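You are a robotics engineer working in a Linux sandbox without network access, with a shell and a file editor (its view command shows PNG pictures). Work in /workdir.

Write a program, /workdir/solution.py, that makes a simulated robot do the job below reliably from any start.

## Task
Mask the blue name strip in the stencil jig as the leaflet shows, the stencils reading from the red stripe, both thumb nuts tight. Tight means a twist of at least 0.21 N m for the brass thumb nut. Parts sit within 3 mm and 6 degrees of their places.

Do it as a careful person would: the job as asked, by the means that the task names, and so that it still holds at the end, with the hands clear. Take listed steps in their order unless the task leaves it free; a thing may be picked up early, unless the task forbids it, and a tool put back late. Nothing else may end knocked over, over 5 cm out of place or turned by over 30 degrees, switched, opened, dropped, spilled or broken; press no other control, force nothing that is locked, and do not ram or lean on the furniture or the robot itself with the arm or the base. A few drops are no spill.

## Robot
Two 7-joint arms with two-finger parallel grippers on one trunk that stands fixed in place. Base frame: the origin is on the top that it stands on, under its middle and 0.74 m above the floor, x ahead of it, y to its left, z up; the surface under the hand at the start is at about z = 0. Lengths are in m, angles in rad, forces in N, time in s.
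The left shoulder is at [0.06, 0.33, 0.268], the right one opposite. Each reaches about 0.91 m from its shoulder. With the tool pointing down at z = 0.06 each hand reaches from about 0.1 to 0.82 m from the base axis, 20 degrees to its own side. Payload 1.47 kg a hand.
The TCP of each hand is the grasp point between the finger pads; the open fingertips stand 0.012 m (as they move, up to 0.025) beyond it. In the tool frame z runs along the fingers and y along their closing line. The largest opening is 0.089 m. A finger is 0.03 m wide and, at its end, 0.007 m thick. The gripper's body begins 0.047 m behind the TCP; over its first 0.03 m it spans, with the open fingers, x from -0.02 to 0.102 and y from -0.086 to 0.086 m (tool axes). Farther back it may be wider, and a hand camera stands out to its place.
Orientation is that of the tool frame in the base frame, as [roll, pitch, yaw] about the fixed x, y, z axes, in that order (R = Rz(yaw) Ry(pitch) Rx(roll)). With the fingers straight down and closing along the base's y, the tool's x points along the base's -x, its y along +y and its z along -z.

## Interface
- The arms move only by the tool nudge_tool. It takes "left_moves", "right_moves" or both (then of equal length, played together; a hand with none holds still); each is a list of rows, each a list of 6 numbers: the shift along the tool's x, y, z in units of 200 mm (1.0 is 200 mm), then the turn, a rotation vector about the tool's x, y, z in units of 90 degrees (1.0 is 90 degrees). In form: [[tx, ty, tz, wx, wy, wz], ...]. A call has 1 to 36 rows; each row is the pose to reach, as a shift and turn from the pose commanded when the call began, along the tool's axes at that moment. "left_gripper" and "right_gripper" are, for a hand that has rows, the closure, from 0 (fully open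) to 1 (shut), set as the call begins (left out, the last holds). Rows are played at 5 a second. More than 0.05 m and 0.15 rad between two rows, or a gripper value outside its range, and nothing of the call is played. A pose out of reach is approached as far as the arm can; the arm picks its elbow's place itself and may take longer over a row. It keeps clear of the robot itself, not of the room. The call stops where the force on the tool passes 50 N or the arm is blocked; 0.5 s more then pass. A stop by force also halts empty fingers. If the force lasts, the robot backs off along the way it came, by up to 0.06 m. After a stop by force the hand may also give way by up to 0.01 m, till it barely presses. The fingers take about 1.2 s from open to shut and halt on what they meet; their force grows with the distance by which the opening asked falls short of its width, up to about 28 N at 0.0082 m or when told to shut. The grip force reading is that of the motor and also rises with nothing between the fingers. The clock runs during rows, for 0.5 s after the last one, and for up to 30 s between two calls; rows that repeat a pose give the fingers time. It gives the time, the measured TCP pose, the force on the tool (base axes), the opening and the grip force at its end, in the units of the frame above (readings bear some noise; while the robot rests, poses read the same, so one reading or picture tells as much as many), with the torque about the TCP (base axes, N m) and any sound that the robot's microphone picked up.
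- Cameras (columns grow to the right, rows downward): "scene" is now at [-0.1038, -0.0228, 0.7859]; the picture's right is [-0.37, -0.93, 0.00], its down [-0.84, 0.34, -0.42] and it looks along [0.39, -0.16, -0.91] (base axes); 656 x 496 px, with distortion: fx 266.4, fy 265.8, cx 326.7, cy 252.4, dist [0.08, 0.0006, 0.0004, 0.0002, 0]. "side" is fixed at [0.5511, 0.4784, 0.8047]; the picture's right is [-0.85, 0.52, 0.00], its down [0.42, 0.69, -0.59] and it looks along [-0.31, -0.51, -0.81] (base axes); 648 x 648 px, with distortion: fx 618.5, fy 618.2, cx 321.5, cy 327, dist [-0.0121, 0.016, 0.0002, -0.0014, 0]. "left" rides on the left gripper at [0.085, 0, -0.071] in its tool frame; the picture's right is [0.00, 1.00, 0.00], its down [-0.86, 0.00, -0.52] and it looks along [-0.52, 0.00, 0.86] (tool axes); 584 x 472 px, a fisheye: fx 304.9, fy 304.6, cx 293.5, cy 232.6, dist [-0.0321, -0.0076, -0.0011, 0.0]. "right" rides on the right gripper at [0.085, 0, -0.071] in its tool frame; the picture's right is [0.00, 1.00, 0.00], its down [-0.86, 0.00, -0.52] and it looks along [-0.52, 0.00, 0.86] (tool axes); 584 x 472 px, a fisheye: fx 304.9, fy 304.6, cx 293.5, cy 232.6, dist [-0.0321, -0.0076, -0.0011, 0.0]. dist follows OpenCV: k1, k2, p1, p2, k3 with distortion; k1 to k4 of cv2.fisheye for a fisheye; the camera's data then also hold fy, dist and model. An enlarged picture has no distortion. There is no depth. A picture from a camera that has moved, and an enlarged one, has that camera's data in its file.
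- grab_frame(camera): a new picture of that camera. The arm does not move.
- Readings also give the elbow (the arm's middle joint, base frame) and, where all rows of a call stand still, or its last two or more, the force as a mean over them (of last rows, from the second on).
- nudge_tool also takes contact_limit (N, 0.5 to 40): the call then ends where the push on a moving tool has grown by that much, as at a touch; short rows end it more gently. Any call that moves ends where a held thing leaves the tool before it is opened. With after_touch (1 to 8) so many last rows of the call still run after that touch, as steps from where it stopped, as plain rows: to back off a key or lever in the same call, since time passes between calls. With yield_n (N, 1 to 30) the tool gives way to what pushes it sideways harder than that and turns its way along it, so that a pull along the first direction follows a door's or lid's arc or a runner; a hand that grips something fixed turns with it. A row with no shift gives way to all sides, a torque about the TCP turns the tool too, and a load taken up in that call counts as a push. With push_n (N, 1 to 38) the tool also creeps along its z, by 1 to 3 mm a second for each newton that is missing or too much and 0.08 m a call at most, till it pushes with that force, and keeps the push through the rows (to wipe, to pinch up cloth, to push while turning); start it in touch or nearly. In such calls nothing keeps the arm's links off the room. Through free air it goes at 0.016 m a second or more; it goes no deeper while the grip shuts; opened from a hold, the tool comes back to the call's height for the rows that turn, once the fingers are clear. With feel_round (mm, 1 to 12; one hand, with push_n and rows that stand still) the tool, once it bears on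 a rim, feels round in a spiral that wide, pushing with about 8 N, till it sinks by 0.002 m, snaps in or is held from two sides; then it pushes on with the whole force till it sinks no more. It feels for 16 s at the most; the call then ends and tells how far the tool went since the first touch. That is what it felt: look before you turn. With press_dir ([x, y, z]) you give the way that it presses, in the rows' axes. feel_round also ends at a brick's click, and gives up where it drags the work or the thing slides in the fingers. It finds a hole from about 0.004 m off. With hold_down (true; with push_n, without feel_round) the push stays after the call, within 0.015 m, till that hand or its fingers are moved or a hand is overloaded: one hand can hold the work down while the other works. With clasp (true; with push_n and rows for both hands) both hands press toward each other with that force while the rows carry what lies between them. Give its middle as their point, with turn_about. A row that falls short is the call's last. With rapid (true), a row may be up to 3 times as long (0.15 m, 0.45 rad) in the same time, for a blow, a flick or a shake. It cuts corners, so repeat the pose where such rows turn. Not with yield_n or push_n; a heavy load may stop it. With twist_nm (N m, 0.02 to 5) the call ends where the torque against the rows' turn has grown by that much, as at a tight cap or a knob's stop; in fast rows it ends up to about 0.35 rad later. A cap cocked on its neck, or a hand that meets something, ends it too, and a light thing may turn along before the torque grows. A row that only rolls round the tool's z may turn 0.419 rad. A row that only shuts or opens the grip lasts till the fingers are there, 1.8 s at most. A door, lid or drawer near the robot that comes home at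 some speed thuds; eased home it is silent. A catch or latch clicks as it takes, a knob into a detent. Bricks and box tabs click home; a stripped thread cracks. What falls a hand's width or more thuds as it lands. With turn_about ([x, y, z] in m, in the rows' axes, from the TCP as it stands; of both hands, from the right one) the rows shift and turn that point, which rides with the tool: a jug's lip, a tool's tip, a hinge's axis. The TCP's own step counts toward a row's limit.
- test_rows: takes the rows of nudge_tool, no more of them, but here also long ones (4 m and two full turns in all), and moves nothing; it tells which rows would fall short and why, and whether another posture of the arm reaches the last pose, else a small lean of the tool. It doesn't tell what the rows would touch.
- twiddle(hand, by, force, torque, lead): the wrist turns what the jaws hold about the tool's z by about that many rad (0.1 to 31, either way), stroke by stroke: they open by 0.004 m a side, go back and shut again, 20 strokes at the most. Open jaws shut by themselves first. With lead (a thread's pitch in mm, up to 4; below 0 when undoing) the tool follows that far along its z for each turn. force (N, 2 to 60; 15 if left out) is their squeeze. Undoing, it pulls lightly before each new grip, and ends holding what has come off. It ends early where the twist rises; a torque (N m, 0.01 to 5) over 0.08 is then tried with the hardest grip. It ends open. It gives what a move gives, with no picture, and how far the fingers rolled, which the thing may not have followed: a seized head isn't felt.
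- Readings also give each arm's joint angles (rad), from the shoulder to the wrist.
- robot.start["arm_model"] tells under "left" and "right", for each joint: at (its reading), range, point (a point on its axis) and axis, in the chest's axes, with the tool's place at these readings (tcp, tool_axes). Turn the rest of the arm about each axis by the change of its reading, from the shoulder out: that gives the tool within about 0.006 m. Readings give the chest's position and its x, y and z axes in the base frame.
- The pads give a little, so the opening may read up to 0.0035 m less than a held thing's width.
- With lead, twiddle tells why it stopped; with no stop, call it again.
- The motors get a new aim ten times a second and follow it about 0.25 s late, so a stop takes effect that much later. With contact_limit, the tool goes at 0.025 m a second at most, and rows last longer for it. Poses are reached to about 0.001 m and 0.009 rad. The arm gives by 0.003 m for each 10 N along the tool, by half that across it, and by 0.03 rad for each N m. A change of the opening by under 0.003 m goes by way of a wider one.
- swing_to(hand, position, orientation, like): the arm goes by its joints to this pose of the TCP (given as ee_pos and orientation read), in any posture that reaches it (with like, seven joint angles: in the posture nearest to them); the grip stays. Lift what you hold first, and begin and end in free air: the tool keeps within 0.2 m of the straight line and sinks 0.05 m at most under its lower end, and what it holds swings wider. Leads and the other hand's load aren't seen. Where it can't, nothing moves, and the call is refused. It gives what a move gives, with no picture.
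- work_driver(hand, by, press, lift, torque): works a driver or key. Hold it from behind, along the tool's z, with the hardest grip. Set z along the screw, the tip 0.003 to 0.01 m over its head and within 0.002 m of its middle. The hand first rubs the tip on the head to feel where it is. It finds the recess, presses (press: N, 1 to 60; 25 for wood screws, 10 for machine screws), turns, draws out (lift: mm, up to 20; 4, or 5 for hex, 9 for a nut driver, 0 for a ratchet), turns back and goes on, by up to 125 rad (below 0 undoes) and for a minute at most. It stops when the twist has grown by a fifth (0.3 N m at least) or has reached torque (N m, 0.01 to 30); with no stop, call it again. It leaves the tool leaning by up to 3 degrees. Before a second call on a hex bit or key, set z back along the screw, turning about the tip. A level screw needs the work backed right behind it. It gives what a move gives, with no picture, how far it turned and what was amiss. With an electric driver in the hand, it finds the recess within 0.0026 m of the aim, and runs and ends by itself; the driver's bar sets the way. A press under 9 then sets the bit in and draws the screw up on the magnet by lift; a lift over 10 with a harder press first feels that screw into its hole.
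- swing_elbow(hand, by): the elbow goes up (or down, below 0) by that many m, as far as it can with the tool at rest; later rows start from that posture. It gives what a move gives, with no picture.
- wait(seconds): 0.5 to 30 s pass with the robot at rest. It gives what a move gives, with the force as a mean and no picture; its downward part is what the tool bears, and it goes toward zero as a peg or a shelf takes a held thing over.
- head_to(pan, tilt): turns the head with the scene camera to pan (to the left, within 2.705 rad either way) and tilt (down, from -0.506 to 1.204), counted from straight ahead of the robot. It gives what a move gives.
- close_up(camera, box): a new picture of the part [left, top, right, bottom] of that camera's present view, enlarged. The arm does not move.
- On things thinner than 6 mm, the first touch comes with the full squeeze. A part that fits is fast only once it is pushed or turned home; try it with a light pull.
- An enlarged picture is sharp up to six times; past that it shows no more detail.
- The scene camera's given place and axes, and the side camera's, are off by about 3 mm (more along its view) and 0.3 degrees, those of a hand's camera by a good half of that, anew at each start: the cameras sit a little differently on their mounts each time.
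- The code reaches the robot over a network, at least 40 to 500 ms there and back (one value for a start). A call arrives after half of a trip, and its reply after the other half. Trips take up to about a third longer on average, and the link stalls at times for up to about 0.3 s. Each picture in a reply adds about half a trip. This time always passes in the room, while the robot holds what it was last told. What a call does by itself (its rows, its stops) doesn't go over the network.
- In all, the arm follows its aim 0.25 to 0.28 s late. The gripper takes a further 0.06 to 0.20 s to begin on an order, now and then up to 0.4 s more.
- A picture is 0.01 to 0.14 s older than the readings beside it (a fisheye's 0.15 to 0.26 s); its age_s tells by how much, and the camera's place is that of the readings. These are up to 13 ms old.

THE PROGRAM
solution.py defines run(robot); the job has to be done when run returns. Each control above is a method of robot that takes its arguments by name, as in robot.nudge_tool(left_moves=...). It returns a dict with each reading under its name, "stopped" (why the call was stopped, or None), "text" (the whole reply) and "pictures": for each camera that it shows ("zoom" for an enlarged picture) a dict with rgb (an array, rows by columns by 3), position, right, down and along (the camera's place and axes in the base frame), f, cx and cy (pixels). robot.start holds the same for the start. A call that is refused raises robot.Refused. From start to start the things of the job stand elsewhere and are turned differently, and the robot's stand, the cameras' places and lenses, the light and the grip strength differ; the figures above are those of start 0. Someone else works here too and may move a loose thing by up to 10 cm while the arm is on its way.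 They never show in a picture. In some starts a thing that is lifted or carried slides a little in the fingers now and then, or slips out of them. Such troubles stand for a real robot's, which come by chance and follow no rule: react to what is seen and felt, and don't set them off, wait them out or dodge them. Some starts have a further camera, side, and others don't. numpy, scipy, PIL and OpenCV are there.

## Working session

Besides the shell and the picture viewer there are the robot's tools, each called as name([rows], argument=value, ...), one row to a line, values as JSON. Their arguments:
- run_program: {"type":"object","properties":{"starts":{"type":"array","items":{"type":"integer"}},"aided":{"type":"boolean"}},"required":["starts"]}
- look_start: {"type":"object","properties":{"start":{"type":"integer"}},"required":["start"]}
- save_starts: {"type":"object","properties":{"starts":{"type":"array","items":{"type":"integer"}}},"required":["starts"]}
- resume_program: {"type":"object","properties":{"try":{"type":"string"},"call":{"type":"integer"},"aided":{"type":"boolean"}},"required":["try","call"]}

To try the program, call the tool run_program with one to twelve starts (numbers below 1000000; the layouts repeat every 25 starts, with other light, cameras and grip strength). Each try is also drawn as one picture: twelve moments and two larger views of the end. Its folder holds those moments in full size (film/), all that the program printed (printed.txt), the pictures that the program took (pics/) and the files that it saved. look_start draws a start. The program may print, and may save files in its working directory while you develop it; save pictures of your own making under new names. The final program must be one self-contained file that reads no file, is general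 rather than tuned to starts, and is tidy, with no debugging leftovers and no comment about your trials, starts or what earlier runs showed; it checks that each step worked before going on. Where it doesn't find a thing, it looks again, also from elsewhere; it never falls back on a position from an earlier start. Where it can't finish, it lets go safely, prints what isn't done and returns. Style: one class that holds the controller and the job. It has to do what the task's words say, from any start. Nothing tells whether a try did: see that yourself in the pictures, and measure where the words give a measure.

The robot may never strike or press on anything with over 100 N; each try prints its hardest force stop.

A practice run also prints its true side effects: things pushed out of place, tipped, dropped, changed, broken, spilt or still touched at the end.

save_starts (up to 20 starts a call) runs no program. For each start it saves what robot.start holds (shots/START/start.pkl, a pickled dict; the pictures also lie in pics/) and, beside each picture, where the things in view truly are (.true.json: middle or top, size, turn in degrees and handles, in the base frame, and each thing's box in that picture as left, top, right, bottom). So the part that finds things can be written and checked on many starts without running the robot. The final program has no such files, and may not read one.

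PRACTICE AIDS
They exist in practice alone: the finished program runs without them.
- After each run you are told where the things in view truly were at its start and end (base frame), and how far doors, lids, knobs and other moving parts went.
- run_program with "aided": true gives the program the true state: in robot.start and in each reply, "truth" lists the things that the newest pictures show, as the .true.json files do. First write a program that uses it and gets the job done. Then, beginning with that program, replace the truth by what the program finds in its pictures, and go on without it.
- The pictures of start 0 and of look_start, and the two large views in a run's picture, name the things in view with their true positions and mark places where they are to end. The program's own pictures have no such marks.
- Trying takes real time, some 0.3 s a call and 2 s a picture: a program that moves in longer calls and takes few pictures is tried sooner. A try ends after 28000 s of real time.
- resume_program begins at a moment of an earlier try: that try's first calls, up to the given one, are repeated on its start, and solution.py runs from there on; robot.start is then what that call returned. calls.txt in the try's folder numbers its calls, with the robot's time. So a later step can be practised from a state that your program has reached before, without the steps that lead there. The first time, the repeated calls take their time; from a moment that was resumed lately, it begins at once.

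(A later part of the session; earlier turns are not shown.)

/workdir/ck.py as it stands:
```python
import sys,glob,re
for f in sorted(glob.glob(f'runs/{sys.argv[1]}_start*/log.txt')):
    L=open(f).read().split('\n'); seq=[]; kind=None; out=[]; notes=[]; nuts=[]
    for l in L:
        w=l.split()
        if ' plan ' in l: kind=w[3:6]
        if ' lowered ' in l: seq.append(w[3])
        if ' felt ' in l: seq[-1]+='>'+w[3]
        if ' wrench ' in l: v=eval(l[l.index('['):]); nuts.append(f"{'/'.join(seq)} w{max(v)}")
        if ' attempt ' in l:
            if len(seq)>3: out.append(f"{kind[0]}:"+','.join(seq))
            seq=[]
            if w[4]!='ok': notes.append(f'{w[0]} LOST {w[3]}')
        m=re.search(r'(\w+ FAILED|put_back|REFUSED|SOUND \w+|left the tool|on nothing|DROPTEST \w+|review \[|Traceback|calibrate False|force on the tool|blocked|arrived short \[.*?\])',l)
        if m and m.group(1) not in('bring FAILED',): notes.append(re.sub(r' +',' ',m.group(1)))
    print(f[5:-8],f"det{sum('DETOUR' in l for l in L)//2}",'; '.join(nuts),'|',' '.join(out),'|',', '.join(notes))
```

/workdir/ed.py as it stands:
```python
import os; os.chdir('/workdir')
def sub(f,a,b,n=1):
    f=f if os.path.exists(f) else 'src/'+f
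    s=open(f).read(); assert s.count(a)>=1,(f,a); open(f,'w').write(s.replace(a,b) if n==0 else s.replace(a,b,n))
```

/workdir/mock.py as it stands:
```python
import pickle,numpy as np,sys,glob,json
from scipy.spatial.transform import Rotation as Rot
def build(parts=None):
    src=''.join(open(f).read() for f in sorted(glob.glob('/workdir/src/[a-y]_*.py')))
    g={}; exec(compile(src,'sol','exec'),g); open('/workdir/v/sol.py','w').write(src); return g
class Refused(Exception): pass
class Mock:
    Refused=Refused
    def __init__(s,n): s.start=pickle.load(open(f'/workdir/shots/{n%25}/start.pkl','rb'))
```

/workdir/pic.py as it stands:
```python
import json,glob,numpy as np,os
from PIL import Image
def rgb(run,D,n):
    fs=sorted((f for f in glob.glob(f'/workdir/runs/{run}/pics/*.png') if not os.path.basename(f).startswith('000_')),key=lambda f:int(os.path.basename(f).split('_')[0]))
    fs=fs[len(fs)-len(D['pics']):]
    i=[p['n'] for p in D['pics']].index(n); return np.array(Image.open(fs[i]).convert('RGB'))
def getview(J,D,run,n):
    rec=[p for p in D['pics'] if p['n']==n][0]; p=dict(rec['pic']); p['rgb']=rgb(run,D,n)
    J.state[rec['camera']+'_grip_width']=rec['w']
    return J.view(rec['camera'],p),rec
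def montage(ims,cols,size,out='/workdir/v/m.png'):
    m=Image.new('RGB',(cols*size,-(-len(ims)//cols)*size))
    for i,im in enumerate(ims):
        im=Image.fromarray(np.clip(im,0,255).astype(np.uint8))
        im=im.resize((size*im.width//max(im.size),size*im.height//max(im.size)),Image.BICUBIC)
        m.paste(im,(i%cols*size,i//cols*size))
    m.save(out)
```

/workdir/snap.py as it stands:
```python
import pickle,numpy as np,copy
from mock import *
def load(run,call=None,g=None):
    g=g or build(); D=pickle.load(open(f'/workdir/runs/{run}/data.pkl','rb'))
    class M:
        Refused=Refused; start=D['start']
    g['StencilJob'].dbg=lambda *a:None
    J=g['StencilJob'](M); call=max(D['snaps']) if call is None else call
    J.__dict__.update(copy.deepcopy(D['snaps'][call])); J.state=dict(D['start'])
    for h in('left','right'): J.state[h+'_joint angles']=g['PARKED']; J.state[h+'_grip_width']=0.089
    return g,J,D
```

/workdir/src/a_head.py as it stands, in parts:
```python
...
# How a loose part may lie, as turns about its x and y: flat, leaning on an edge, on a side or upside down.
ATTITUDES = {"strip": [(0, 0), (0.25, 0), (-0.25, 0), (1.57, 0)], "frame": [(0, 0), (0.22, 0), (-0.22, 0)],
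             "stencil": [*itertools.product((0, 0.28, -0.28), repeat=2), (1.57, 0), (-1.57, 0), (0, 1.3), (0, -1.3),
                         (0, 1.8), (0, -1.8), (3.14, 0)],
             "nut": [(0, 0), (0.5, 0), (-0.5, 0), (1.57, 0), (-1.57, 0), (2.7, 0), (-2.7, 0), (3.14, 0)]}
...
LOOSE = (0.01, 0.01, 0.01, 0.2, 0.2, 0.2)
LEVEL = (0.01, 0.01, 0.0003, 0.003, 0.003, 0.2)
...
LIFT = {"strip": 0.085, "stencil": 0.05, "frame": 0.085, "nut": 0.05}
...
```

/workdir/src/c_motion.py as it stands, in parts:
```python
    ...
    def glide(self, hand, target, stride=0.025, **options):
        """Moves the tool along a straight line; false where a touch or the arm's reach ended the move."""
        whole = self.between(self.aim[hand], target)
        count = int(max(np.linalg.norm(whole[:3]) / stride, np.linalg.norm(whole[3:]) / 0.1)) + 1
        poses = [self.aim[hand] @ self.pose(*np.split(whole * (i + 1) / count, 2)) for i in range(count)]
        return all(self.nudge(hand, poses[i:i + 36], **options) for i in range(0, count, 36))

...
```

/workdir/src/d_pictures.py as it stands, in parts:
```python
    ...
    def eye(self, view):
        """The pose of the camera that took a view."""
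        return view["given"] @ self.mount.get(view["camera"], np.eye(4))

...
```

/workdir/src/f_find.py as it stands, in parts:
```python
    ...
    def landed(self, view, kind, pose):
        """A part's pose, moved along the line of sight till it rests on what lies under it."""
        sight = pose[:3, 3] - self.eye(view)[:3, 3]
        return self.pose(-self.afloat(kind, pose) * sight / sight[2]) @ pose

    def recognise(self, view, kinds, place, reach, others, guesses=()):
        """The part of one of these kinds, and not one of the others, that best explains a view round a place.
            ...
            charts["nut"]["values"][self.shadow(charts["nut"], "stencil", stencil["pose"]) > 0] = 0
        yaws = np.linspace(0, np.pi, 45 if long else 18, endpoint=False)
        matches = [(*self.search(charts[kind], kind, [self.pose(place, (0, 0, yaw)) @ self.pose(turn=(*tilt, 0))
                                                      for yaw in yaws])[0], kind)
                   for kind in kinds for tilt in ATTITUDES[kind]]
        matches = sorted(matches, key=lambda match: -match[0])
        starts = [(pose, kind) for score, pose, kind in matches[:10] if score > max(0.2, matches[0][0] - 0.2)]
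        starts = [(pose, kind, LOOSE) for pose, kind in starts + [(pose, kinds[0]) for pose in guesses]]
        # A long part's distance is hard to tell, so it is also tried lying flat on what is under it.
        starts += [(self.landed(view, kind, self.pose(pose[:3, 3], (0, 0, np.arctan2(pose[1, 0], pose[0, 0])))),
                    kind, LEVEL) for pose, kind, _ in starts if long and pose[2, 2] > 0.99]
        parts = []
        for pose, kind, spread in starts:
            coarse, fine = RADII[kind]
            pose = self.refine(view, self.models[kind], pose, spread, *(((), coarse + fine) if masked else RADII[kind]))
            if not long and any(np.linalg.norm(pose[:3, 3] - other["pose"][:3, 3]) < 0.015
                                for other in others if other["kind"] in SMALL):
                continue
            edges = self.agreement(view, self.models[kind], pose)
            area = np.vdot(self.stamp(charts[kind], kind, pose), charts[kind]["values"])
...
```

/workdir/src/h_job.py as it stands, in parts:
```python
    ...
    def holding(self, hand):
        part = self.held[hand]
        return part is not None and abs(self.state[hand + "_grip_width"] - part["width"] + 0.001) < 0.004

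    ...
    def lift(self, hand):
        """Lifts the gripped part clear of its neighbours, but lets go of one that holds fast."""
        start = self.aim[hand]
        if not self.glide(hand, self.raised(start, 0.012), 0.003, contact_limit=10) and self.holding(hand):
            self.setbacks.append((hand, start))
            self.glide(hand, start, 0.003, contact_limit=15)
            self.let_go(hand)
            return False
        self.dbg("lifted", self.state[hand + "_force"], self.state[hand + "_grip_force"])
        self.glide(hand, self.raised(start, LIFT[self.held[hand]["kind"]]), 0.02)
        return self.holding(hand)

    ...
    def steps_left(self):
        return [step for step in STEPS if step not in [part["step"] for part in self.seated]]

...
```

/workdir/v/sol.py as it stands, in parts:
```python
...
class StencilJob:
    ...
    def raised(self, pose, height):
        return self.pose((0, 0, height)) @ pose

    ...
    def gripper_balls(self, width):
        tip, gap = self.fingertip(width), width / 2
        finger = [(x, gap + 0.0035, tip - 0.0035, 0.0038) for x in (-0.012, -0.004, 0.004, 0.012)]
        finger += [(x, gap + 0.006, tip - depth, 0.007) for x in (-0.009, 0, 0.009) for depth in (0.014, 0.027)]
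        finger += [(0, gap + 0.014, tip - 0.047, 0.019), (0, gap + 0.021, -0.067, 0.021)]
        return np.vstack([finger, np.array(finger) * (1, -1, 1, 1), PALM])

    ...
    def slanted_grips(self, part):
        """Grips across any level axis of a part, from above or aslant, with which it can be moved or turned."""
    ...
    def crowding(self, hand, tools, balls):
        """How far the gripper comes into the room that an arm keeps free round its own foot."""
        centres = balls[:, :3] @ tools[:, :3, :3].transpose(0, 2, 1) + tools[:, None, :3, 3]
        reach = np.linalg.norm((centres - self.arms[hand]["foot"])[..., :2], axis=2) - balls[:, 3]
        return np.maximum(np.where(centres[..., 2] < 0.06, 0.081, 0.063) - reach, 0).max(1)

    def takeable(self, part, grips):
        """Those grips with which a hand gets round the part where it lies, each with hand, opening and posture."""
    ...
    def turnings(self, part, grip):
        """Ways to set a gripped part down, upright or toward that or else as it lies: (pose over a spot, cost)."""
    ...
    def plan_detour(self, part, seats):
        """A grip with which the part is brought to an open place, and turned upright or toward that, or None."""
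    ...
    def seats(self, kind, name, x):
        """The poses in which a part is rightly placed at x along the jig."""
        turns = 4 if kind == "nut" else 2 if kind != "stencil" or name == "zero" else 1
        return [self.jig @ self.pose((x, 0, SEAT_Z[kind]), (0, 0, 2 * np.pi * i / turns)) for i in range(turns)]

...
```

```bash
cd /workdir && cp final_041.py solution.py; python ck.py 042 | cut -c1-420; grep -n "DROPTEST" runs/042_start313/log.txt runs/042_start318/log.txt | cut -c1-140
```

```text
042_start312 det2 2.6>0.3 w0.43; 0.0 w0.39 | star:2.1,2.0,16.5,16.3,2.0 | DROPTEST arrow, #82 LOST arrow, grasp FAILED, #115 LOST one, DROPTEST one, #133 LOST one, DROPTEST frame, #303 LOST frame, DROPTEST nut, #381 LOST nut, inspect FAILED, #392 LOST nut, grasp FAILED, #403 LOST nut, arrived short [ -0. -0. -20. 6. -6. -2.]
042_start313 det19 0.5 w0.42 |  | left the tool, lift FAILED, #53 LOST strip, DROPTEST strip, #72 LOST strip, grasp FAILED, #238 LOST star, DROPTEST frame, #296 LOST frame, DROPTEST nut, #338 LOST nut, left the tool, travel FAILED, #378 LOST nut, REFUSED, travel FAILED, put_back, arrived short [-5. 0. -6. -1. 0. 1.], lift FAILED, #483 LOST nut, arrived short [ 0. 0. 8. 2. 2. -2.], grasp FAILED, #495 LOST nut, lift FA
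042_start314 det3 3.0>0.3 w0.3; 0.7 w0.39 |  | DROPTEST strip, #59 LOST strip, DROPTEST one, #131 LOST one, arrived short [-1. 1. 5. -0. -1. 2.], arrived short [ 2. -1. -4. -1. 0. 2.], DROPTEST nut, #376 LOST nut
042_start315 det1 2.8>0.2 w0.35; 2.7>0.1 w0.39 |  | DROPTEST one, #104 LOST one, DROPTEST one, #122 LOST one, DROPTEST frame, #262 LOST frame, DROPTEST nut, #308 LOST nut
042_start316 det3 3.1>0.5 w0.32; 0.2 w0.31 | zero:3.0,16.9,16.1,2.6,-0.1 frame:19.5,19.9,20.1,18.9,0.3 | DROPTEST strip, #53 LOST strip, DROPTEST one, #123 LOST one, DROPTEST None, #145 LOST one, arrived short [ 0. 2. -4. -4. 1. 0.], insert FAILED, put_back, DROPTEST nut, #462 LOST nut
042_start317 det4 1.1 w0.25; 1.1 w0.26; 0.1 w0.3 |  | arrived short [ -3. 1. -12. -2. 1. -0.], arrived short [ 1. -0. 5. 0. 7. -3.], arrived short [ -0. 0. -4. 0. -10. 0.], arrived short [ 0. 1. 5. -1. 2. -1.], arrived short [-0. -1. -5. 0. -0. 0.], DROPTEST zero, #149 LOST zero, DROPTEST letter, #201 LOST letter, DROPTEST frame, #266 LOST frame, inspect FAILED, DROPTEST nut, #314 LOST nut, inspect FAILED, #349 LOST 
042_start318 det1  |  | grasp FAILED, #47 LOST strip, grasp FAILED, #61 LOST strip, DROPTEST strip, #88 LOST strip, DROPTEST frame, #282 LOST frame, travel FAILED, #344 LOST frame, #398 LOST frame, #452 LOST frame, #503 LOST frame, #554 LOST frame, #595 LOST frame, #639 LOST frame, #696 LOST frame, #747 LOST frame, #798 LOST frame, travel FAILED, #860 LOST frame, #910 LOST frame, #961 LOST frame, #1012 LOST frame
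042_start319 det1 2.4>-0.1 w0.39; 0.1 w0.36 | one:3.1,2.7,15.4,0.2 | DROPTEST one, #105 LOST one, DROPTEST one, #123 LOST one, grasp FAILED, #258 LOST star, DROPTEST nut, #329 LOST nut, inspect FAILED, #336 LOST nut
042_start320 det1 3.0>0.2 w0.28; 0.6 w0.33 |  | DROPTEST arrow, #77 LOST arrow, DROPTEST zero, #171 LOST zero, arrived short [-0. 1. 5. -3. -1. 2.], arrived short [ 1. -0. -5. 2. 1. -0.], DROPTEST nut, #361 LOST nut
042_start321 det4 0.4 w0.45; 0.5 w0.44 | strip:9.7,9.6,9.9,0.8 letter:15.3,15.9,16.2,0.9 | DROPTEST strip, #58 LOST strip, DROPTEST one, #138 LOST one, DROPTEST one, #156 LOST one, DROPTEST frame, #331 LOST frame, DROPTEST nut, #373 LOST nut, grasp FAILED, #394 LOST nut, arrived short [ -1. -1. -14. -0. 0. -5.]
042_start322 det0 0.8 w0.36; 0.5 w0.39 | letter:2.1,2.5,2.9,14.6,2.3,-0.5 | DROPTEST nut, #307 LOST nut, inspect FAILED, #322 LOST nut
042_start323 det1 0.7 w0.47; 0.3 w0.41 |  | DROPTEST strip, #53 LOST strip, DROPTEST arrow, #103 LOST arrow, arrived short [-0. 1. 20. 4. 2. -1.], grasp FAILED, #192 LOST zero, arrived short [-0. 1. 15. -2. -2. -3.], grasp FAILED, #221 LOST zero, DROPTEST star, #328 LOST star, arrived short [ 0. 2. -3. -4. 1. 1.], insert FAILED, put_back, grasp FAILED, #374 LOST star, DROPTEST frame, #444 LOST frame
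runs/042_start313/log.txt:21:#72 t113 DROPTEST strip 0.50 [-24.1 -76.8  98. ]
runs/042_start313/log.txt:119:#296 t466 DROPTEST frame 0.91 [ 35.1  24.6 118.2]
runs/042_start313/log.txt:140:#338 t533 DROPTEST nut 0.83 [-89.8  51.1  91.5]
runs/042_start318/log.txt:32:#88 t161 DROPTEST strip 0.49 [ -27.9 -192.2   90.1]
runs/042_start318/log.txt:113:#282 t489 DROPTEST frame 0.73 [ 55.2  29.1 135.9]
```

```bash
cd /workdir && awk '/DROPTEST frame/{f=1} f' runs/042_start318/log.txt | grep -v POSTURE | head -70 | cut -c1-170
```

```text
#282 t489 DROPTEST frame 0.73 [ 55.2  29.1 135.9]
#282 t489 attempt frame [[0.406, -0.034, 0.0]]
#285 t493 scan right known 9 doubtful []
#289 t497 scan right known 9 doubtful [[0.69, 0.24, 0.02], [0.69, 0.33, 0.02]]
#291 t504 scan right known 9 doubtful []
#294 t508 scan right known 9 doubtful [[-0.02, 0.33, 0.01]]
#296 t514 scan right known 9 doubtful []
#302 t530 scan left known 9 doubtful []
#307 t544 scan right known 9 doubtful []
#312 t556 scan left known 9 doubtful []
#317 t569 scan right known 9 doubtful []
#325 t586 scan left known 9 doubtful []
#327 t591 scan left known 9 doubtful []
#327 t591 travel FAILED
#332 t602 scan left known 9 doubtful [[-0.02, 0.32, 0.01]]
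#334 t606 scan left known 9 doubtful []
#334 t606 survey nut:0.77/0.94 nut:0.77/0.93
#339 t616 shows arrow 0.64 [-0.4 -0.8  0.1 -0.6]
#340 t616 shows one 0.64 [-0.5 -1.3  0.2  0.4]
#341 t616 shows zero 0.53 [-0.5 -0.6  0.2  1.7]
#342 t616 shows zero 0.56 [-0.4 -1.4  0.2  1.8]
#343 t616 shows letter 0.53 [-0.1 -1.2  0.3 -2.4]
#344 t616 shows star 0.47 [-0.5 -1.   0.3 -0.3]
#344 t616 review None
#344 t616 attempt frame []
#348 t623 scan left known 9 doubtful []
#353 t638 scan right known 9 doubtful []
#356 t642 scan right known 9 doubtful [[-0.02, 0.33, 0.01]]
#358 t647 scan right known 9 doubtful []
#364 t663 scan left known 9 doubtful []
#369 t676 scan right known 9 doubtful []
#374 t690 scan left known 9 doubtful []
#379 t703 scan right known 9 doubtful []
#386 t718 scan left known 9 doubtful [[-0.01, 0.32, 0.01]]
#388 t721 scan left known 9 doubtful []
#388 t721 survey nut:0.84/0.94 nut:0.86/0.93
#393 t732 shows arrow 0.64 [-0.2 -0.9  0.1 -1.3]
#394 t732 shows one 0.64 [-0.4 -1.6  0.2 -0.3]
#395 t732 shows zero 0.52 [-0.4 -0.7  0.2  1.4]
#396 t732 shows zero 0.56 [-0.4 -1.6  0.2  2.3]
#397 t732 shows letter 0.53 [-0.1 -1.4  0.2 -1.1]
#398 t732 shows star 0.46 [-0.5 -1.3  0.3 -1. ]
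#398 t732 review None
#398 t732 attempt frame []
#402 t739 scan left known 9 doubtful []
#407 t755 scan right known 9 doubtful []
#410 t759 scan right known 9 doubtful [[-0.02, 0.33, 0.01]]
#412 t765 scan right known 9 doubtful []
#418 t782 scan left known 9 doubtful []
#423 t796 scan right known 9 doubtful []
#428 t809 scan left known 9 doubtful []
#433 t822 scan right known 9 doubtful []
#440 t835 scan left known 9 doubtful [[-0.01, 0.32, 0.01]]
#442 t839 scan left known 9 doubtful []
#442 t839 survey nut:0.85/0.94 nut:0.86/0.93
#447 t849 shows arrow 0.63 [-0.2 -0.9  0.1 -1.9]
#448 t849 shows one 0.65 [-0.4 -1.6  0.2 -0.6]
#449 t849 shows zero 0.54 [-0.4 -0.6  0.2  1.1]
#450 t849 shows zero 0.56 [-0.4 -1.6  0.3  2.9]
#451 t849 shows letter 0.52 [-0.1 -1.4  0.2 -1.5]
#452 t849 shows star 0.46 [-0.5 -1.2  0.3 -1. ]
#452 t849 review None
#452 t849 attempt frame []
#456 t856 scan left known 9 doubtful []
#461 t871 scan right known 9 doubtful []
#464 t875 scan right known 9 doubtful [[-0.02, 0.33, 0.01]]
#466 t880 scan right known 9 doubtful []
#472 t896 scan left known 9 doubtful []
#477 t910 scan right known 9 doubtful []
#482 t923 scan left known 9 doubtful []
```

```bash
cd /workdir && cat > t42.py <<'E'
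from snap import *
from pic import *
import time
run='042_start318'; g,J,D=load(run,283)
np.set_printoptions(precision=3,suppress=True,linewidth=160)
ims=[]
for p in D['pics']:
    if 283<=p['n']<=334 and p['pic'].get('model')=='fisheye':
        view,rec=getview(J,D,run,p['n']); tr=[t for t in p['truth'] if 'frame' in t['name']]
        middle=np.array([*J.eye(view)[:2,3],0.018])
        part=J.recognise(view,('frame',),middle,0.5,J.seated+J.loose)
        print(p['n'],J.eye(view)[:3,3],[(t['centre'],t['tilt']) for t in tr],part and (part['pose'][:3,3],part['edges'],part['area']))
        ims.append(rgb(run,D,p['n']))
print(tr)
montage(ims[:6],3,440)
E
python t42.py
```

```text
285 [0.446 0.033 0.392] [([0.405, -0.065, 0.049], 41)] None
287 [0.342 0.324 0.49 ] [([0.405, -0.065, 0.049], 41)] None
291 [ 0.377 -0.212  0.49 ] [([0.405, -0.065, 0.049], 41)] None
293 [0.202 0.074 0.49 ] [([0.405, -0.065, 0.049], 41)] None
296 [0.507 0.039 0.49 ] [([0.405, -0.065, 0.049], 41)] None
302 [0.178 0.192 0.492] [([0.405, -0.065, 0.049], 41)] None
307 [ 0.142 -0.176  0.49 ] [([0.405, -0.065, 0.049], 41)] None
312 [0.572 0.41  0.492] [([0.405, -0.065, 0.049], 41)] None
317 [ 0.571 -0.431  0.49 ] [([0.405, -0.065, 0.049], 41)] None
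325 [0.66  0.258 0.241] [([0.405, -0.065, 0.049], 41)] None
327 [0.653 0.332 0.24 ] [([0.405, -0.065, 0.049], 41)] None
331 [-0.049  0.346  0.232] [([0.405, -0.065, 0.049], 41)] None
334 [-0.045  0.332  0.232] [([0.405, -0.065, 0.049], 41)] None
[{'name': 'black clamp frame', 'centre': [0.405, -0.065, 0.049], 'size': [0.33, 0.08, 0.01], 'yaw': -98.0, 'tilt': 41, 'foot_top_z': [0.009, 0.089]}]
```

View /workdir/v/m.png

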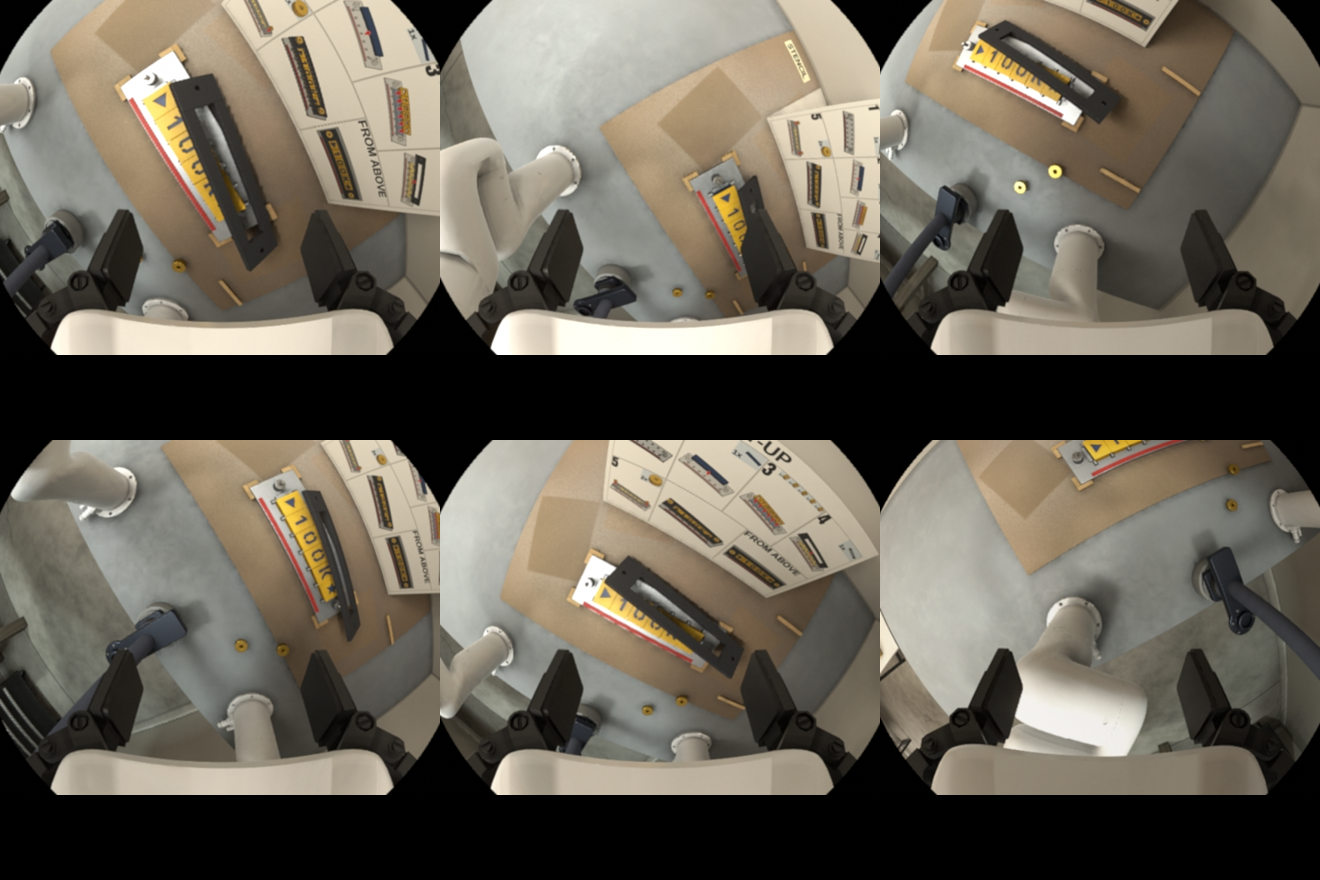

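```bash
cd /workdir && awk '/DROPTEST nut/{f=1} f' runs/042_start313/log.txt | grep -v -E "POSTURE|scan " | head -120 | cut -c1-150
```

```text
#338 t533 DROPTEST nut 0.83 [-89.8  51.1  91.5]
#338 t533 attempt nut [[0.373, 0.03, 0.0]]
#342 t537 survey nut:0.82/0.87 nut:0.82/0.89
#342 t537 plan nut right DETOUR 6.54 [474.2  53.3  18.8]
#344 t544 seen nut 0.82 0.96 err [-1.   1.2 -0.1] brass tilt 179/180
#344 t544 plan nut right DETOUR 6.13 [473.   55.2  17.9]
#349 t554 shows nut 0.80 [ 0.4 -0.8 -0.4 -8.1]
#352 t561 lifted [-0.4, 1.3, -1.8] 28.1
#356 t566 held 0.80 n18 [-0.4  0.8  0. ] [-14.3 -24.2 -75.4] err [-0.3 -1.1  0.9] brass tilt 105/105 w 0.0295
#360 t573 lowered 1.5 [-0.6  0.   2.5] [ 1. -5. -1.] 1.6
#364 t578 attempt nut ok
#364 t578 plan nut right DETOUR 2.79 [376.3 239.1  23.4]
#368 t590 seen nut 0.76 0.93 err [-0.3 -1.1 -0.7] brass tilt 89/90
#368 t590 plan nut right DETOUR 2.41 [376.7 238.9  23.3]
#372 t602 shows nut 0.70 [0.1 0.5 0.8 0.2]
#375 t608 lifted [0.0, -0.8, -0.6] 27.9
  #377 STOP swing_to stopped (right hand): the held thing left the tool; the commanded pose is now the measured one
#378 t612 settled [-1.7  1.7  0.9]
#378 t612 travel FAILED
#378 t612 bring FAILED
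#378 t612 attempt nut [[0.314, 0.246, 0.0]]
#393 t626 survey nut:0.65/0.80 nut:0.80/0.92
#393 t626 plan nut left DETOUR 2.57 [275.4 300.   23.8]
#398 t644 seen nut 0.75 0.90 err [ 0.2  0.4 -0.4] brass tilt 89/90
#398 t644 plan nut left DETOUR 2.1 [276.2 301.4  23.6]
#402 t656 shows nut 0.76 [-0.   0.1  0.1 -0.1]
#405 t663 lifted [0.3, -0.1, -0.1] 28.0
  REFUSED swing_to it found no way there; nothing moved
#407 t664 travel FAILED
#407 t664 bring FAILED
#410 t666 held 0.76 n18 [ 0.5  0.1 -0.5] [-6.8 12.6  4.8] err [0.3 0.6 0.6] brass tilt 90/90 w 0.0295
#413 t671 lowered 18.7 [-0.1 -0.1  0.1] [-3. -2. -1.] 18.7
#417 t675 put_back 
#417 t675 attempt nut ok
#417 t675 plan nut left DETOUR 2.69 [273.  294.7  23.1]
#419 t685 seen nut 0.78 0.85 err [ 0.1 -0.2 -0.9] brass tilt 90/90
#419 t685 plan nut left DETOUR 2.68 [273.1 294.8  23.1]
#423 t698 shows nut 0.74 [-0.   0.3  0.3  0. ]
#426 t704 lifted [-0.8, 0.4, -0.5] 27.5
#431 t711 held 0.89 n1 [ 0.2  0.  -0. ] [-3.7  0.6 -2.1] err [-0.1 -1.   0.5] brass tilt 17/17 w 0.0289
#434 t717 lowered 0.4 [-0.2 -0.1  0.9] [ 3.  3. -4.] 0.4
#438 t721 attempt nut ok
#438 t721 plan nut right direct 0.59 [323.6 237.1  17.6]
#444 t735 seen nut 0.73 0.93 err [ 0.5 -0.5 -0.2] brass tilt 2/0
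#444 t735 plan nut right direct 0.03 [324.5 237.5  17.8]
#448 t741 shows nut 0.74 [ 0.1 -0.1  0.8  1.9]
#451 t747 lifted [0.4, -0.4, -0.2] 27.4
#455 t751 held 0.75 n18 [ 0.1  0.5 -0. ] [ 14.5 -39.4 -15.6] err [ 0.9 -1.  -0.5] brass tilt 2/2 w 0.0287
#458 t757 lowered 0.5 [ 1.9  1.9 -1.3] [4. 7. 6.] 0.5
#458 t757 regrip [-0.7 -0.6  0.1]
#459 t820 twiddle 3.0 [-0.3 -0.1  0.8] [-1.  2. -1.] 
#460 t881 twiddle -0.8 [-0.5 -0.2 -0.6] [-2.  3.  4.] 
  #461 STOP twiddle the twist at the wrist rose to the torque asked for
#461 t915 twiddle -1.7 [-0.2 -0.1 -0.7] [-1. -1.  1.] 
#465 t921 wrench [0, 0.42]
#469 t926 shows nut 0.66 [-0.2  0.5  0.4 26.8]
#469 t926 attempt nut ok
#469 t926 plan nut right DETOUR 13.81 [ 139.8 -271.7   14.3]
#471 t931 seen nut 0.85 0.98 err [ 0.6 -0.4 -0.7] brass tilt 89/90
#471 t931 plan nut right DETOUR 13.25 [ 141.6 -270.4   14.3]
#476 t940 shows nut 0.63 [-1.1 -1.  -0.5 -0. ]
#479 t946 arrived short [-5.  0. -6. -1.  0.  1.] []
#483 t952 lift FAILED
#483 t952 attempt nut [[0.197, -0.267, 0.0]]
#486 t954 survey nut:0.83/0.88
#486 t954 plan nut right DETOUR 13.47 [ 139.9 -271.4   14.3]
#488 t960 seen nut 0.77 0.97 err [ 0.3  0.3 -0.7] brass tilt 89/90
#488 t960 plan nut right DETOUR 13.08 [ 141.3 -269.7   14.3]
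#492 t967 shows nut 0.85 [ 0.6 -0.2 -0.2 -0.2]
#493 t970 arrived short [ 0.  0.  8.  2.  2. -2.] []
#495 t972 grasp FAILED
#495 t972 attempt nut [[0.141, -0.27, 0.014]]
#499 t977 survey nut:0.79/0.89
#499 t977 plan nut right DETOUR 15.15 [ 140.6 -271.2   14.3]
#501 t984 seen nut 0.88 0.98 err [-1.  -0.  -0.6] brass tilt 90/90
#501 t984 plan nut left DETOUR 14.31 [ 140.  -270.    14.4]
#508 t1002 seen nut 0.85 0.98 err [-0.3  0.9 -0.6] brass tilt 90/90
#508 t1002 plan nut left DETOUR 13.74 [ 140.7 -269.1   14.4]
#512 t1011 shows nut 0.82 [ 0.1  0.  -0.3 -0. ]
#515 t1016 lifted [0.0, -0.1, -0.8] 28.1
#516 t1018 lift FAILED
#516 t1018 attempt nut [[0.14, -0.25, 0.0]]
  #517 STOP swing_to stopped (left hand): the held thing left the tool; the commanded pose is now the measured one
#518 t1020 travel FAILED
#527 t1038 survey nut:0.77/0.74
#527 t1038 plan nut right DETOUR 26.79 [ 102.5 -269.5    9.1]
#529 t1044 seen nut 0.84 0.76 err [ 1.4  0.9 -0.2] brass tilt 179/180
#529 t1044 plan nut right DETOUR 25.78 [ 104.4 -268.1    8.8]
#533 t1051 shows nut 0.83 [ 0.4 -0.4 -0.2 -3.3]
#534 t1053 arrived short [ 0. -1. 24. -1. -0. -2.] []
#536 t1055 grasp FAILED
#536 t1055 attempt nut [[0.104, -0.268, 0.009]]
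#540 t1058 survey nut:0.81/0.81
#540 t1058 plan nut right DETOUR 29.7 [ 103.8 -268.9    8.9]
#542 t1064 seen nut 0.86 0.74 err [ 1.3  0.2 -0.5] brass tilt 180/180
#542 t1064 plan nut right DETOUR 29.45 [ 104.3 -268.8    8.5]
#546 t1071 shows nut 0.85 [-0.2  0.5 -0.3  1.2]
#547 t1072 arrived short [-0. -0. 37. -6.  1.  1.] []
#549 t1074 grasp FAILED
#549 t1074 attempt nut [[0.104, -0.269, 0.009]]
#553 t1078 survey nut:0.80/0.80
#553 t1078 plan nut right DETOUR 32.42 [ 103.4 -269.1    8.8]
#555 t1084 seen nut 0.83 0.75 err [ 1.   0.8 -0.5] brass tilt 180/180
#555 t1084 attempt nut []
#566 t1094 survey nut:0.73/0.78
#566 t1094 plan nut right DETOUR 33.28 [ 102.5 -270.2    9. ]
#568 t1100 seen nut 0.86 0.75 err [ 1.4  0.5 -0.5] brass tilt 180/180
#568 t1100 plan nut right DETOUR 32.31 [ 104.4 -268.5    8.5]
#572 t1107 shows nut 0.85 [-0.2  0.1 -0.4  5. ]
#573 t1108 arrived short [ 0. -1. 36.  4. -1.  2.] []
#575 t1110 grasp FAILED
#575 t1110 attempt nut [[0.104, -0.269, 0.009]]
#579 t1114 survey nut:0.81/0.79
#579 t1114 plan nut right DETOUR 35.45 [ 103.2 -269.     8.9]
#581 t1119 seen nut 0.83 0.75 err [ 1.3  1.2 -0.1] brass tilt 179/180
#581 t1119 plan nut right DETOUR 34.69 [ 104.3 -267.8    8.9]
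#585 t1127 shows nut 0.83 [ 0.4  0.5 -0.3 -1.5]
#586 t1129 arrived short [-0.  0. 23. -1. -1. -2.] []
#588 t1131 grasp FAILED
#588 t1131 attempt nut [[0.104, -0.268, 0.009]]
```

```bash
cd /workdir && grep -H -E "plan nut.*\[ *1[34][0-9]\.[0-9] +-2[67]" runs/03*_start*/log.txt | cut -c6-140; awk '/^#588 /{f=1} f' runs/042_start313/log.txt | grep -E "plan|FAILED|short" | cut -c1-100 | head -12; grep -A14 -E "plan nut.*\[ *1[34][0-9]\.[0-9] +-2[67]" runs/038_start113/log.txt | cut -c1-150 | head -20; cat t21.py | head -50
```

```text
031_start13/log.txt:#365 t701 plan nut right DETOUR 11.89 [ 140.9 -270.8   14.3]
031_start13/log.txt:#368 t706 plan nut right DETOUR 11.76 [ 141.4 -270.5   14.3]
031_start13/log.txt:#380 t723 plan nut right DETOUR 11.7 [ 141.1 -271.    14.4]
031_start13/log.txt:#383 t730 plan nut right DETOUR 11.51 [ 141.2 -271.2   14.4]
031_start13/log.txt:#394 t745 plan nut right DETOUR 13.19 [ 141.2 -271.2   14.4]
031_start13/log.txt:#397 t751 plan nut right DETOUR 13.02 [ 140.5 -271.1   14.4]
031_start13/log.txt:#423 t792 plan nut right DETOUR 14.92 [ 140.8 -271.1   14.3]
031_start13/log.txt:#426 t798 plan nut right DETOUR 13.47 [ 141.4 -270.5   14.5]
034_start13/log.txt:#315 t655 plan nut right DETOUR 11.26 [ 140.6 -270.6   14.3]
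034_start13/log.txt:#318 t661 plan nut right DETOUR 10.31 [ 141.2 -269.7   14.4]
034_start13/log.txt:#333 t686 plan nut right DETOUR 13.44 [ 141.1 -271.1   14.4]
034_start13/log.txt:#345 t704 plan nut right DETOUR 13.93 [ 141.3 -270.9   14.4]
034_start13/log.txt:#348 t712 plan nut right DETOUR 13.33 [ 141.3 -270.1   14.2]
034_start38/log.txt:#322 t758 plan nut right DETOUR 11.01 [ 140.4 -270.6   14.4]
034_start38/log.txt:#325 t765 plan nut right DETOUR 10.09 [ 142.1 -270.3   14.6]
034_start38/log.txt:#337 t786 plan nut right DETOUR 13.54 [ 141.2 -271.6   14.4]
034_start38/log.txt:#340 t794 plan nut right DETOUR 13.27 [ 141.3 -271.4   14.3]
034_start38/log.txt:#352 t814 plan nut right DETOUR 13.89 [ 141.4 -271.2   14.4]
034_start38/log.txt:#355 t823 plan nut right DETOUR 13.2 [ 141.8 -270.4   14.6]
034_start38/log.txt:#367 t844 plan nut right DETOUR 15.06 [ 141.3 -271.4   14.4]
034_start38/log.txt:#370 t854 plan nut right DETOUR 14.69 [ 140.1 -270.5   14.3]
034_start38/log.txt:#388 t887 plan nut right DETOUR 14.23 [ 139.7 -268.3   14.2]
034_start38/log.txt:#391 t892 plan nut right DETOUR 14.17 [ 139.7 -268.3   14.4]
038_start113/log.txt:#330 t654 plan nut right DETOUR 12.42 [ 141.2 -269.7   14.4]
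038_start113/log.txt:#333 t659 plan nut right DETOUR 12.34 [ 141.9 -269.4   14.3]
#588 t1131 grasp FAILED
#603 t1147 plan nut right DETOUR 39.29 [ 102.6 -270.2    9. ]
#605 t1153 plan nut right DETOUR 38.28 [ 104.4 -268.6    8.7]
#610 t1161 arrived short [ 0.  1. 36. -1.  4.  0.] []
#612 t1163 grasp FAILED
#616 t1167 plan nut right DETOUR 41.45 [ 103.5 -269.1    8.8]
#618 t1172 plan nut right DETOUR 40.81 [ 104.3 -268.     8.8]
#623 t1182 arrived short [-1. -0. 23.  2. -3. -1.] []
#625 t1184 grasp FAILED
#629 t1188 plan nut right DETOUR 44.45 [ 103.3 -269.2    8.8]
#631 t1193 plan nut right DETOUR 43.85 [ 104.3 -268.2    8.8]
#636 t1202 arrived short [ 0. -0. 25.  2.  4. -1.] []
#330 t654 plan nut right DETOUR 12.42 [ 141.2 -269.7   14.4]
#333 t659 seen nut 0.89 0.98 err [ 0.9  0.6 -0.7] brass tilt 90/90
#333 t659 plan nut right DETOUR 12.34 [ 141.9 -269.4   14.3]
#337 t668 shows nut 0.88 [ 0.7 -0.3 -0.1  0.1]
#340 t674 lifted [0.7, -0.2, 0.3] 27.2
#343 t677 held 0.76 n18 [-0.4 -0.  -0. ] [ 6.  46.9 11.4] err [ 1.1  0.6 -1.2] brass tilt 90/89 w 0.017
#346 t684 lowered 0.2 [-0.1 -0.2 -0.8] [-2.  4.  2.] 0.2
#350 t688 attempt nut ok
#350 t688 plan nut left DETOUR 3.47 [ 203.2 -206.9   23.1]
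#354 t703 swing POSTURE left [-0.66, 0.02, -0.02, 1.37, -0.02, 1.74, -0.92] got [-1.06, 0.02, 0.38, 1.37, -0.02, 1.75, -0.92]
#354 t703 swing POSTURE left [-0.66, 0.02, -0.02, 1.37, -0.02, 1.74, -0.92] got [-1.06, 0.02, 0.38, 1.37, -0.02, 1.75, -0.92]
#357 t709 seen nut 0.77 0.92 err [ 1.5  0.3 -0.5] brass tilt 90/90
#357 t709 plan nut left DETOUR 3.05 [ 203.5 -206.7   23.5]
#361 t719 shows nut 0.69 [-0.6 -0.7  0.3  0.3]
#364 t726 lifted [-0.3, -0.8, -0.2] 27.0
#368 t731 held 0.68 n18 [ 1.  -0.1 -0.7] [-13.3  39.  -10.9] err [-0.4  1.5 -0.3] brass tilt 32/35 w 0.0295
#371 t738 lowered 0.1 [0.1 0.4 0.9] [ 3.  2. -6.] 0.1
from snap import *
import time
np.set_printoptions(precision=3,suppress=True,linewidth=200)
for run,call in(('031_start13',367),('031_start10',373),('031_start10',497)):
  g,J,D=load(run,call); J.setbacks=[]
  for i in range(4):
    t=time.time(); step=J.steps_left()[0]; part,plan=J.choose(step)
    if plan is None: print('none'); break
    T=part['pose']@plan['tool']; G=plan['goal']@plan['tool']
    print(run,part['name'],f"up {part['pose'][2,2]:.2f}",plan['hand'],plan['direct'],round(plan['cost'],2),plan['width'],round(plan['opening'],3),plan.get('roomy'),'part in tool',np.linalg.inv(plan['tool'])[:3,3]*1000,'z',T[:3,2],'->',round(G[2,2],2),'goal',(np.linalg.inv(J.jig)@plan['goal'])[:3,3],f"up {plan['goal'][2,2]:.2f}",round(time.time()-t,1))
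    if plan['direct']: break
    goal=plan['goal']; up=goal[2,2]; want=1 if up>0.7 else 0 if up>-0.5 else -1
    ax=np.cross(goal[:3,2],(0,0,1.)); ang=np.arccos(np.clip(up,-1,1))-np.arccos(want)
    part['pose']=J.pose(goal[:3,3],J.pose(turn=ang*ax/(np.linalg.norm(ax)+1e-9))[:3,:3]@goal[:3,:3]); part['pose']=J.raised(part['pose'],-J.afloat(part['kind'],part['pose']))
```

```bash
cd /workdir && cat > t43.py <<'E'
from snap import *
import time
np.set_printoptions(precision=3,suppress=True,linewidth=200)
for run,call in(('038_start113',333),('042_start313',471),('042_start313',508)):
    g,J,D=load(run,call); 
    part=[p for p in J.loose if p['pose'][0,3]<0.16][0]
    print(run,part['pose'][:3,3],'axis',part['pose'][:3,2],len(J.setbacks),J.arms['right']['foot'])
    grips=J.takeable(part,J.slanted_grips(part))
    opts=sorted([(gr['cost']+c,gr,t) for gr in grips for t,c in J.turnings(part,gr)],key=lambda o:o[0])
    for hand in('right','left'):
      for c,gr,t in [o for o in opts if o[1]['hand']==hand][:4]:
        T=part['pose']@gr['tool']; balls=np.vstack([J.gripper_balls(gr['opening']),J.gripper_balls(gr['width'])])
        print(' ',hand,round(c,2),round(gr['cost'],2),'w',gr['width'],round(gr['opening'],3),'crowd',J.crowding(hand,T[None],balls)*1000,'z',T[:3,2],'x',T[:3,0],'part in tool',np.linalg.inv(gr['tool'])[:3,3]*1000,'up',round(t[2,2],2))
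    p=J.plan_detour(part,J.seats(*J.steps_left()[0])); T=part['pose']@p['tool']; print('  ->',p['hand'],p['cost'],p['width'],T[:3,2],np.linalg.inv(p['tool'])[:3,3]*1000)
E
python t43.py; sed -n '477,484p;513,518p' runs/042_start313/calls.txt
```

```text
477 945.1 s nudge_tool
478 946.4 s nudge_tool
479 947.4 s nudge_tool
480 948.8 s nudge_tool
481 950.1 s nudge_tool
482 951.6 s nudge_tool
483 953.8 s swing_to
484 954.2 s grab_frame
513 1015.1 s nudge_tool
514 1016.5 s nudge_tool
515 1017.5 s nudge_tool
516 1019.0 s swing_to
517 1020.1 s wait
518 1023.3 s swing_toTraceback (most recent call last):
  File "/workdir/t43.py", line 6, in <module>
    part=[p for p in J.loose if p['pose'][0,3]<0.16][0]
         ~~~~~~~~~~~~~~~~~~~~~~~~~~~~~~~~~~~~~~~~~~~^^^
IndexError: list index out of range
```

```bash
cd /workdir && sed -i "s/333),/332),/; s/471),/470),/; s/508))/507))/" t43.py && python t43.py
```

```text
038_start113 [ 0.141 -0.27   0.014] axis [-0.996 -0.083  0.008] 0 [ 0.06 -0.33  0.  ]
  right 12.65 4.3 w 0.017 0.025 crowd [0.] z [ 0.04  -0.563 -0.825] x [-0.073  0.822 -0.565] part in tool [ 0.    -0.    28.998] up 0.0
  right 13.5 5.16 w 0.03 0.038 crowd [3.537] z [-0.563 -0.047 -0.825] x [ 0.822  0.069 -0.565] part in tool [ 2.075 -0.    21.777] up 0.0
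  right 13.54 5.19 w 0.017 0.035 crowd [3.735] z [ 0.04  -0.563 -0.825] x [-0.073  0.822 -0.565] part in tool [ 0.    -0.    28.998] up 0.0
  right 13.58 5.24 w 0.03 0.038 crowd [2.492] z [-0.563 -0.047 -0.825] x [ 0.822  0.069 -0.565] part in tool [ 2.075  0.    23.777] up 0.0
  -> right 12.91068543245646 0.017 [ 0.04  -0.563 -0.825] [ 0.    -0.    28.998]
042_start313 [ 0.14  -0.272  0.014] axis [-0.995 -0.097 -0.013] 3 [ 0.06 -0.33  0.  ]
  right 13.94 5.59 w 0.017 0.025 crowd [3.04] z [ 0.065 -0.561 -0.825] x [-0.072  0.822 -0.565] part in tool [ 0.    -0.    28.998] up 0.0
  right 15.14 6.94 w 0.017 0.025 crowd [2.84] z [ 0.054 -0.432 -0.9  ] x [-0.081  0.897 -0.435] part in tool [-6.    -0.    28.998] up 0.0
  right 15.6 7.25 w 0.017 0.025 crowd [3.04] z [ 0.065 -0.561 -0.825] x [ 0.072 -0.822  0.565] part in tool [-0.     0.    28.998] up 0.0
  right 15.72 6.97 w 0.017 0.025 crowd [2.519] z [ 0.084 -0.779 -0.622] x [ 0.05  -0.62   0.783] part in tool [-6.     0.    28.998] up 0.0
  -> right 14.217023459798982 0.017 [ 0.065 -0.561 -0.825] [ 0.    -0.    28.998]
042_start313 [ 0.14  -0.27   0.014] axis [-0.998 -0.069  0.006] 7 [ 0.06 -0.33  0.  ]
  right 14.61 6.26 w 0.017 0.025 crowd [1.126] z [ 0.034 -0.564 -0.825] x [ 0.06  -0.823  0.565] part in tool [ 0.     0.    28.998] up 0.0
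  right 14.8 6.04 w 0.017 0.025 crowd [0.878] z [ 0.05  -0.782 -0.622] x [ 0.047 -0.62   0.783] part in tool [-6.     0.    28.998] up 0.0
  right 16.1 7.75 w 0.017 0.025 crowd [1.126] z [ 0.034 -0.564 -0.825] x [-0.06   0.823 -0.565] part in tool [-0.    -0.    28.998] up 0.0
  right 16.81 8.61 w 0.017 0.025 crowd [0.] z [ 0.025 -0.434 -0.9  ] x [-0.065  0.898 -0.435] part in tool [-6.    -0.    28.998] up 0.0
  left 13.99 5.23 w 0.017 0.025 crowd [0.] z [ 0.05  -0.782 -0.622] x [ 0.047 -0.62   0.783] part in tool [-6.     0.    28.998] up 0.0
  -> left 14.307789963425757 0.017 [ 0.05  -0.782 -0.622] [-6.     0.    28.998]
```

```bash
cd /workdir && cat > e1.py <<'E'
from ed import sub
sub('h_job.py','''        if not self.glide(hand, self.raised(start, 0.012), 0.003, contact_limit=10) and self.holding(hand):
            self.setbacks.append((hand, start))''','''        height = LIFT[self.held[hand]["kind"]]
        self.glide(hand, self.raised(start, 0.012), 0.003, contact_limit=10)
        if self.state["stopped"] and self.holding(hand):
            self.setbacks.append((hand, start))''')
sub('h_job.py','''        start = self.aim[hand]
        height = LIFT[self.held[hand]["kind"]]
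''','''        start, height = self.aim[hand], LIFT[self.held[hand]["kind"]]
''')
sub('h_job.py','''        self.glide(hand, self.raised(start, LIFT[self.held[hand]["kind"]]), 0.02)
''','''        # Where the arm is in its own way straight up, it goes back the way it came.
        if not self.glide(hand, self.raised(start, height), 0.02) and self.holding(hand):
            self.glide(hand, start @ self.pose((0, 0, -height)), 0.02)
''')
sub('a_head.py','''ATTITUDES = {"strip": [(0, 0), (0.25, 0), (-0.25, 0), (1.57, 0)], "frame": [(0, 0), (0.22, 0), (-0.22, 0)],
''','''ATTITUDES = {"strip": [(0, 0), (0.25, 0), (-0.25, 0), (1.57, 0)],
             "frame": [(lean, 0) for lean in (0, 0.22, -0.22, 0.6, -0.6)],
''')
sub('f_find.py','''        # A long part's distance is hard to tell, so it is also tried lying flat on what is under it.
        starts += [(self.landed(view, kind, self.pose(pose[:3, 3], (0, 0, np.arctan2(pose[1, 0], pose[0, 0])))),
                    kind, LEVEL) for pose, kind, _ in starts if long and pose[2, 2] > 0.99]
''','''        # A long part's distance is hard to tell, so it is also tried resting on what is under it.
        for pose, kind, _ in list(starts) if long else ():
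            flat = pose[2, 2] > 0.99
            pose = self.pose(pose[:3, 3], (0, 0, np.arctan2(pose[1, 0], pose[0, 0]))) if flat else pose
            starts.append((self.landed(view, kind, pose), kind, LEVEL if flat else LOOSE))
''')
E
PYTHONPATH=/workdir python e1.py; time python t42.py | head -9
```

```text
285 [0.446 0.033 0.392] [([0.405, -0.065, 0.049], 41)] None
287 [0.342 0.324 0.49 ] [([0.405, -0.065, 0.049], 41)] None
291 [ 0.377 -0.212  0.49 ] [([0.405, -0.065, 0.049], 41)] (array([ 0.407, -0.065,  0.046]), np.float64(0.6085720284921398), np.float32(0.6034889))
293 [0.202 0.074 0.49 ] [([0.405, -0.065, 0.049], 41)] None
296 [0.507 0.039 0.49 ] [([0.405, -0.065, 0.049], 41)] None
302 [0.178 0.192 0.492] [([0.405, -0.065, 0.049], 41)] None
307 [ 0.142 -0.176  0.49 ] [([0.405, -0.065, 0.049], 41)] None
312 [0.572 0.41  0.492] [([0.405, -0.065, 0.049], 41)] None
317 [ 0.571 -0.431  0.49 ] [([0.405, -0.065, 0.049], 41)] None
real	0m9.507s
user	0m10.705s
sys	0m0.388s
```

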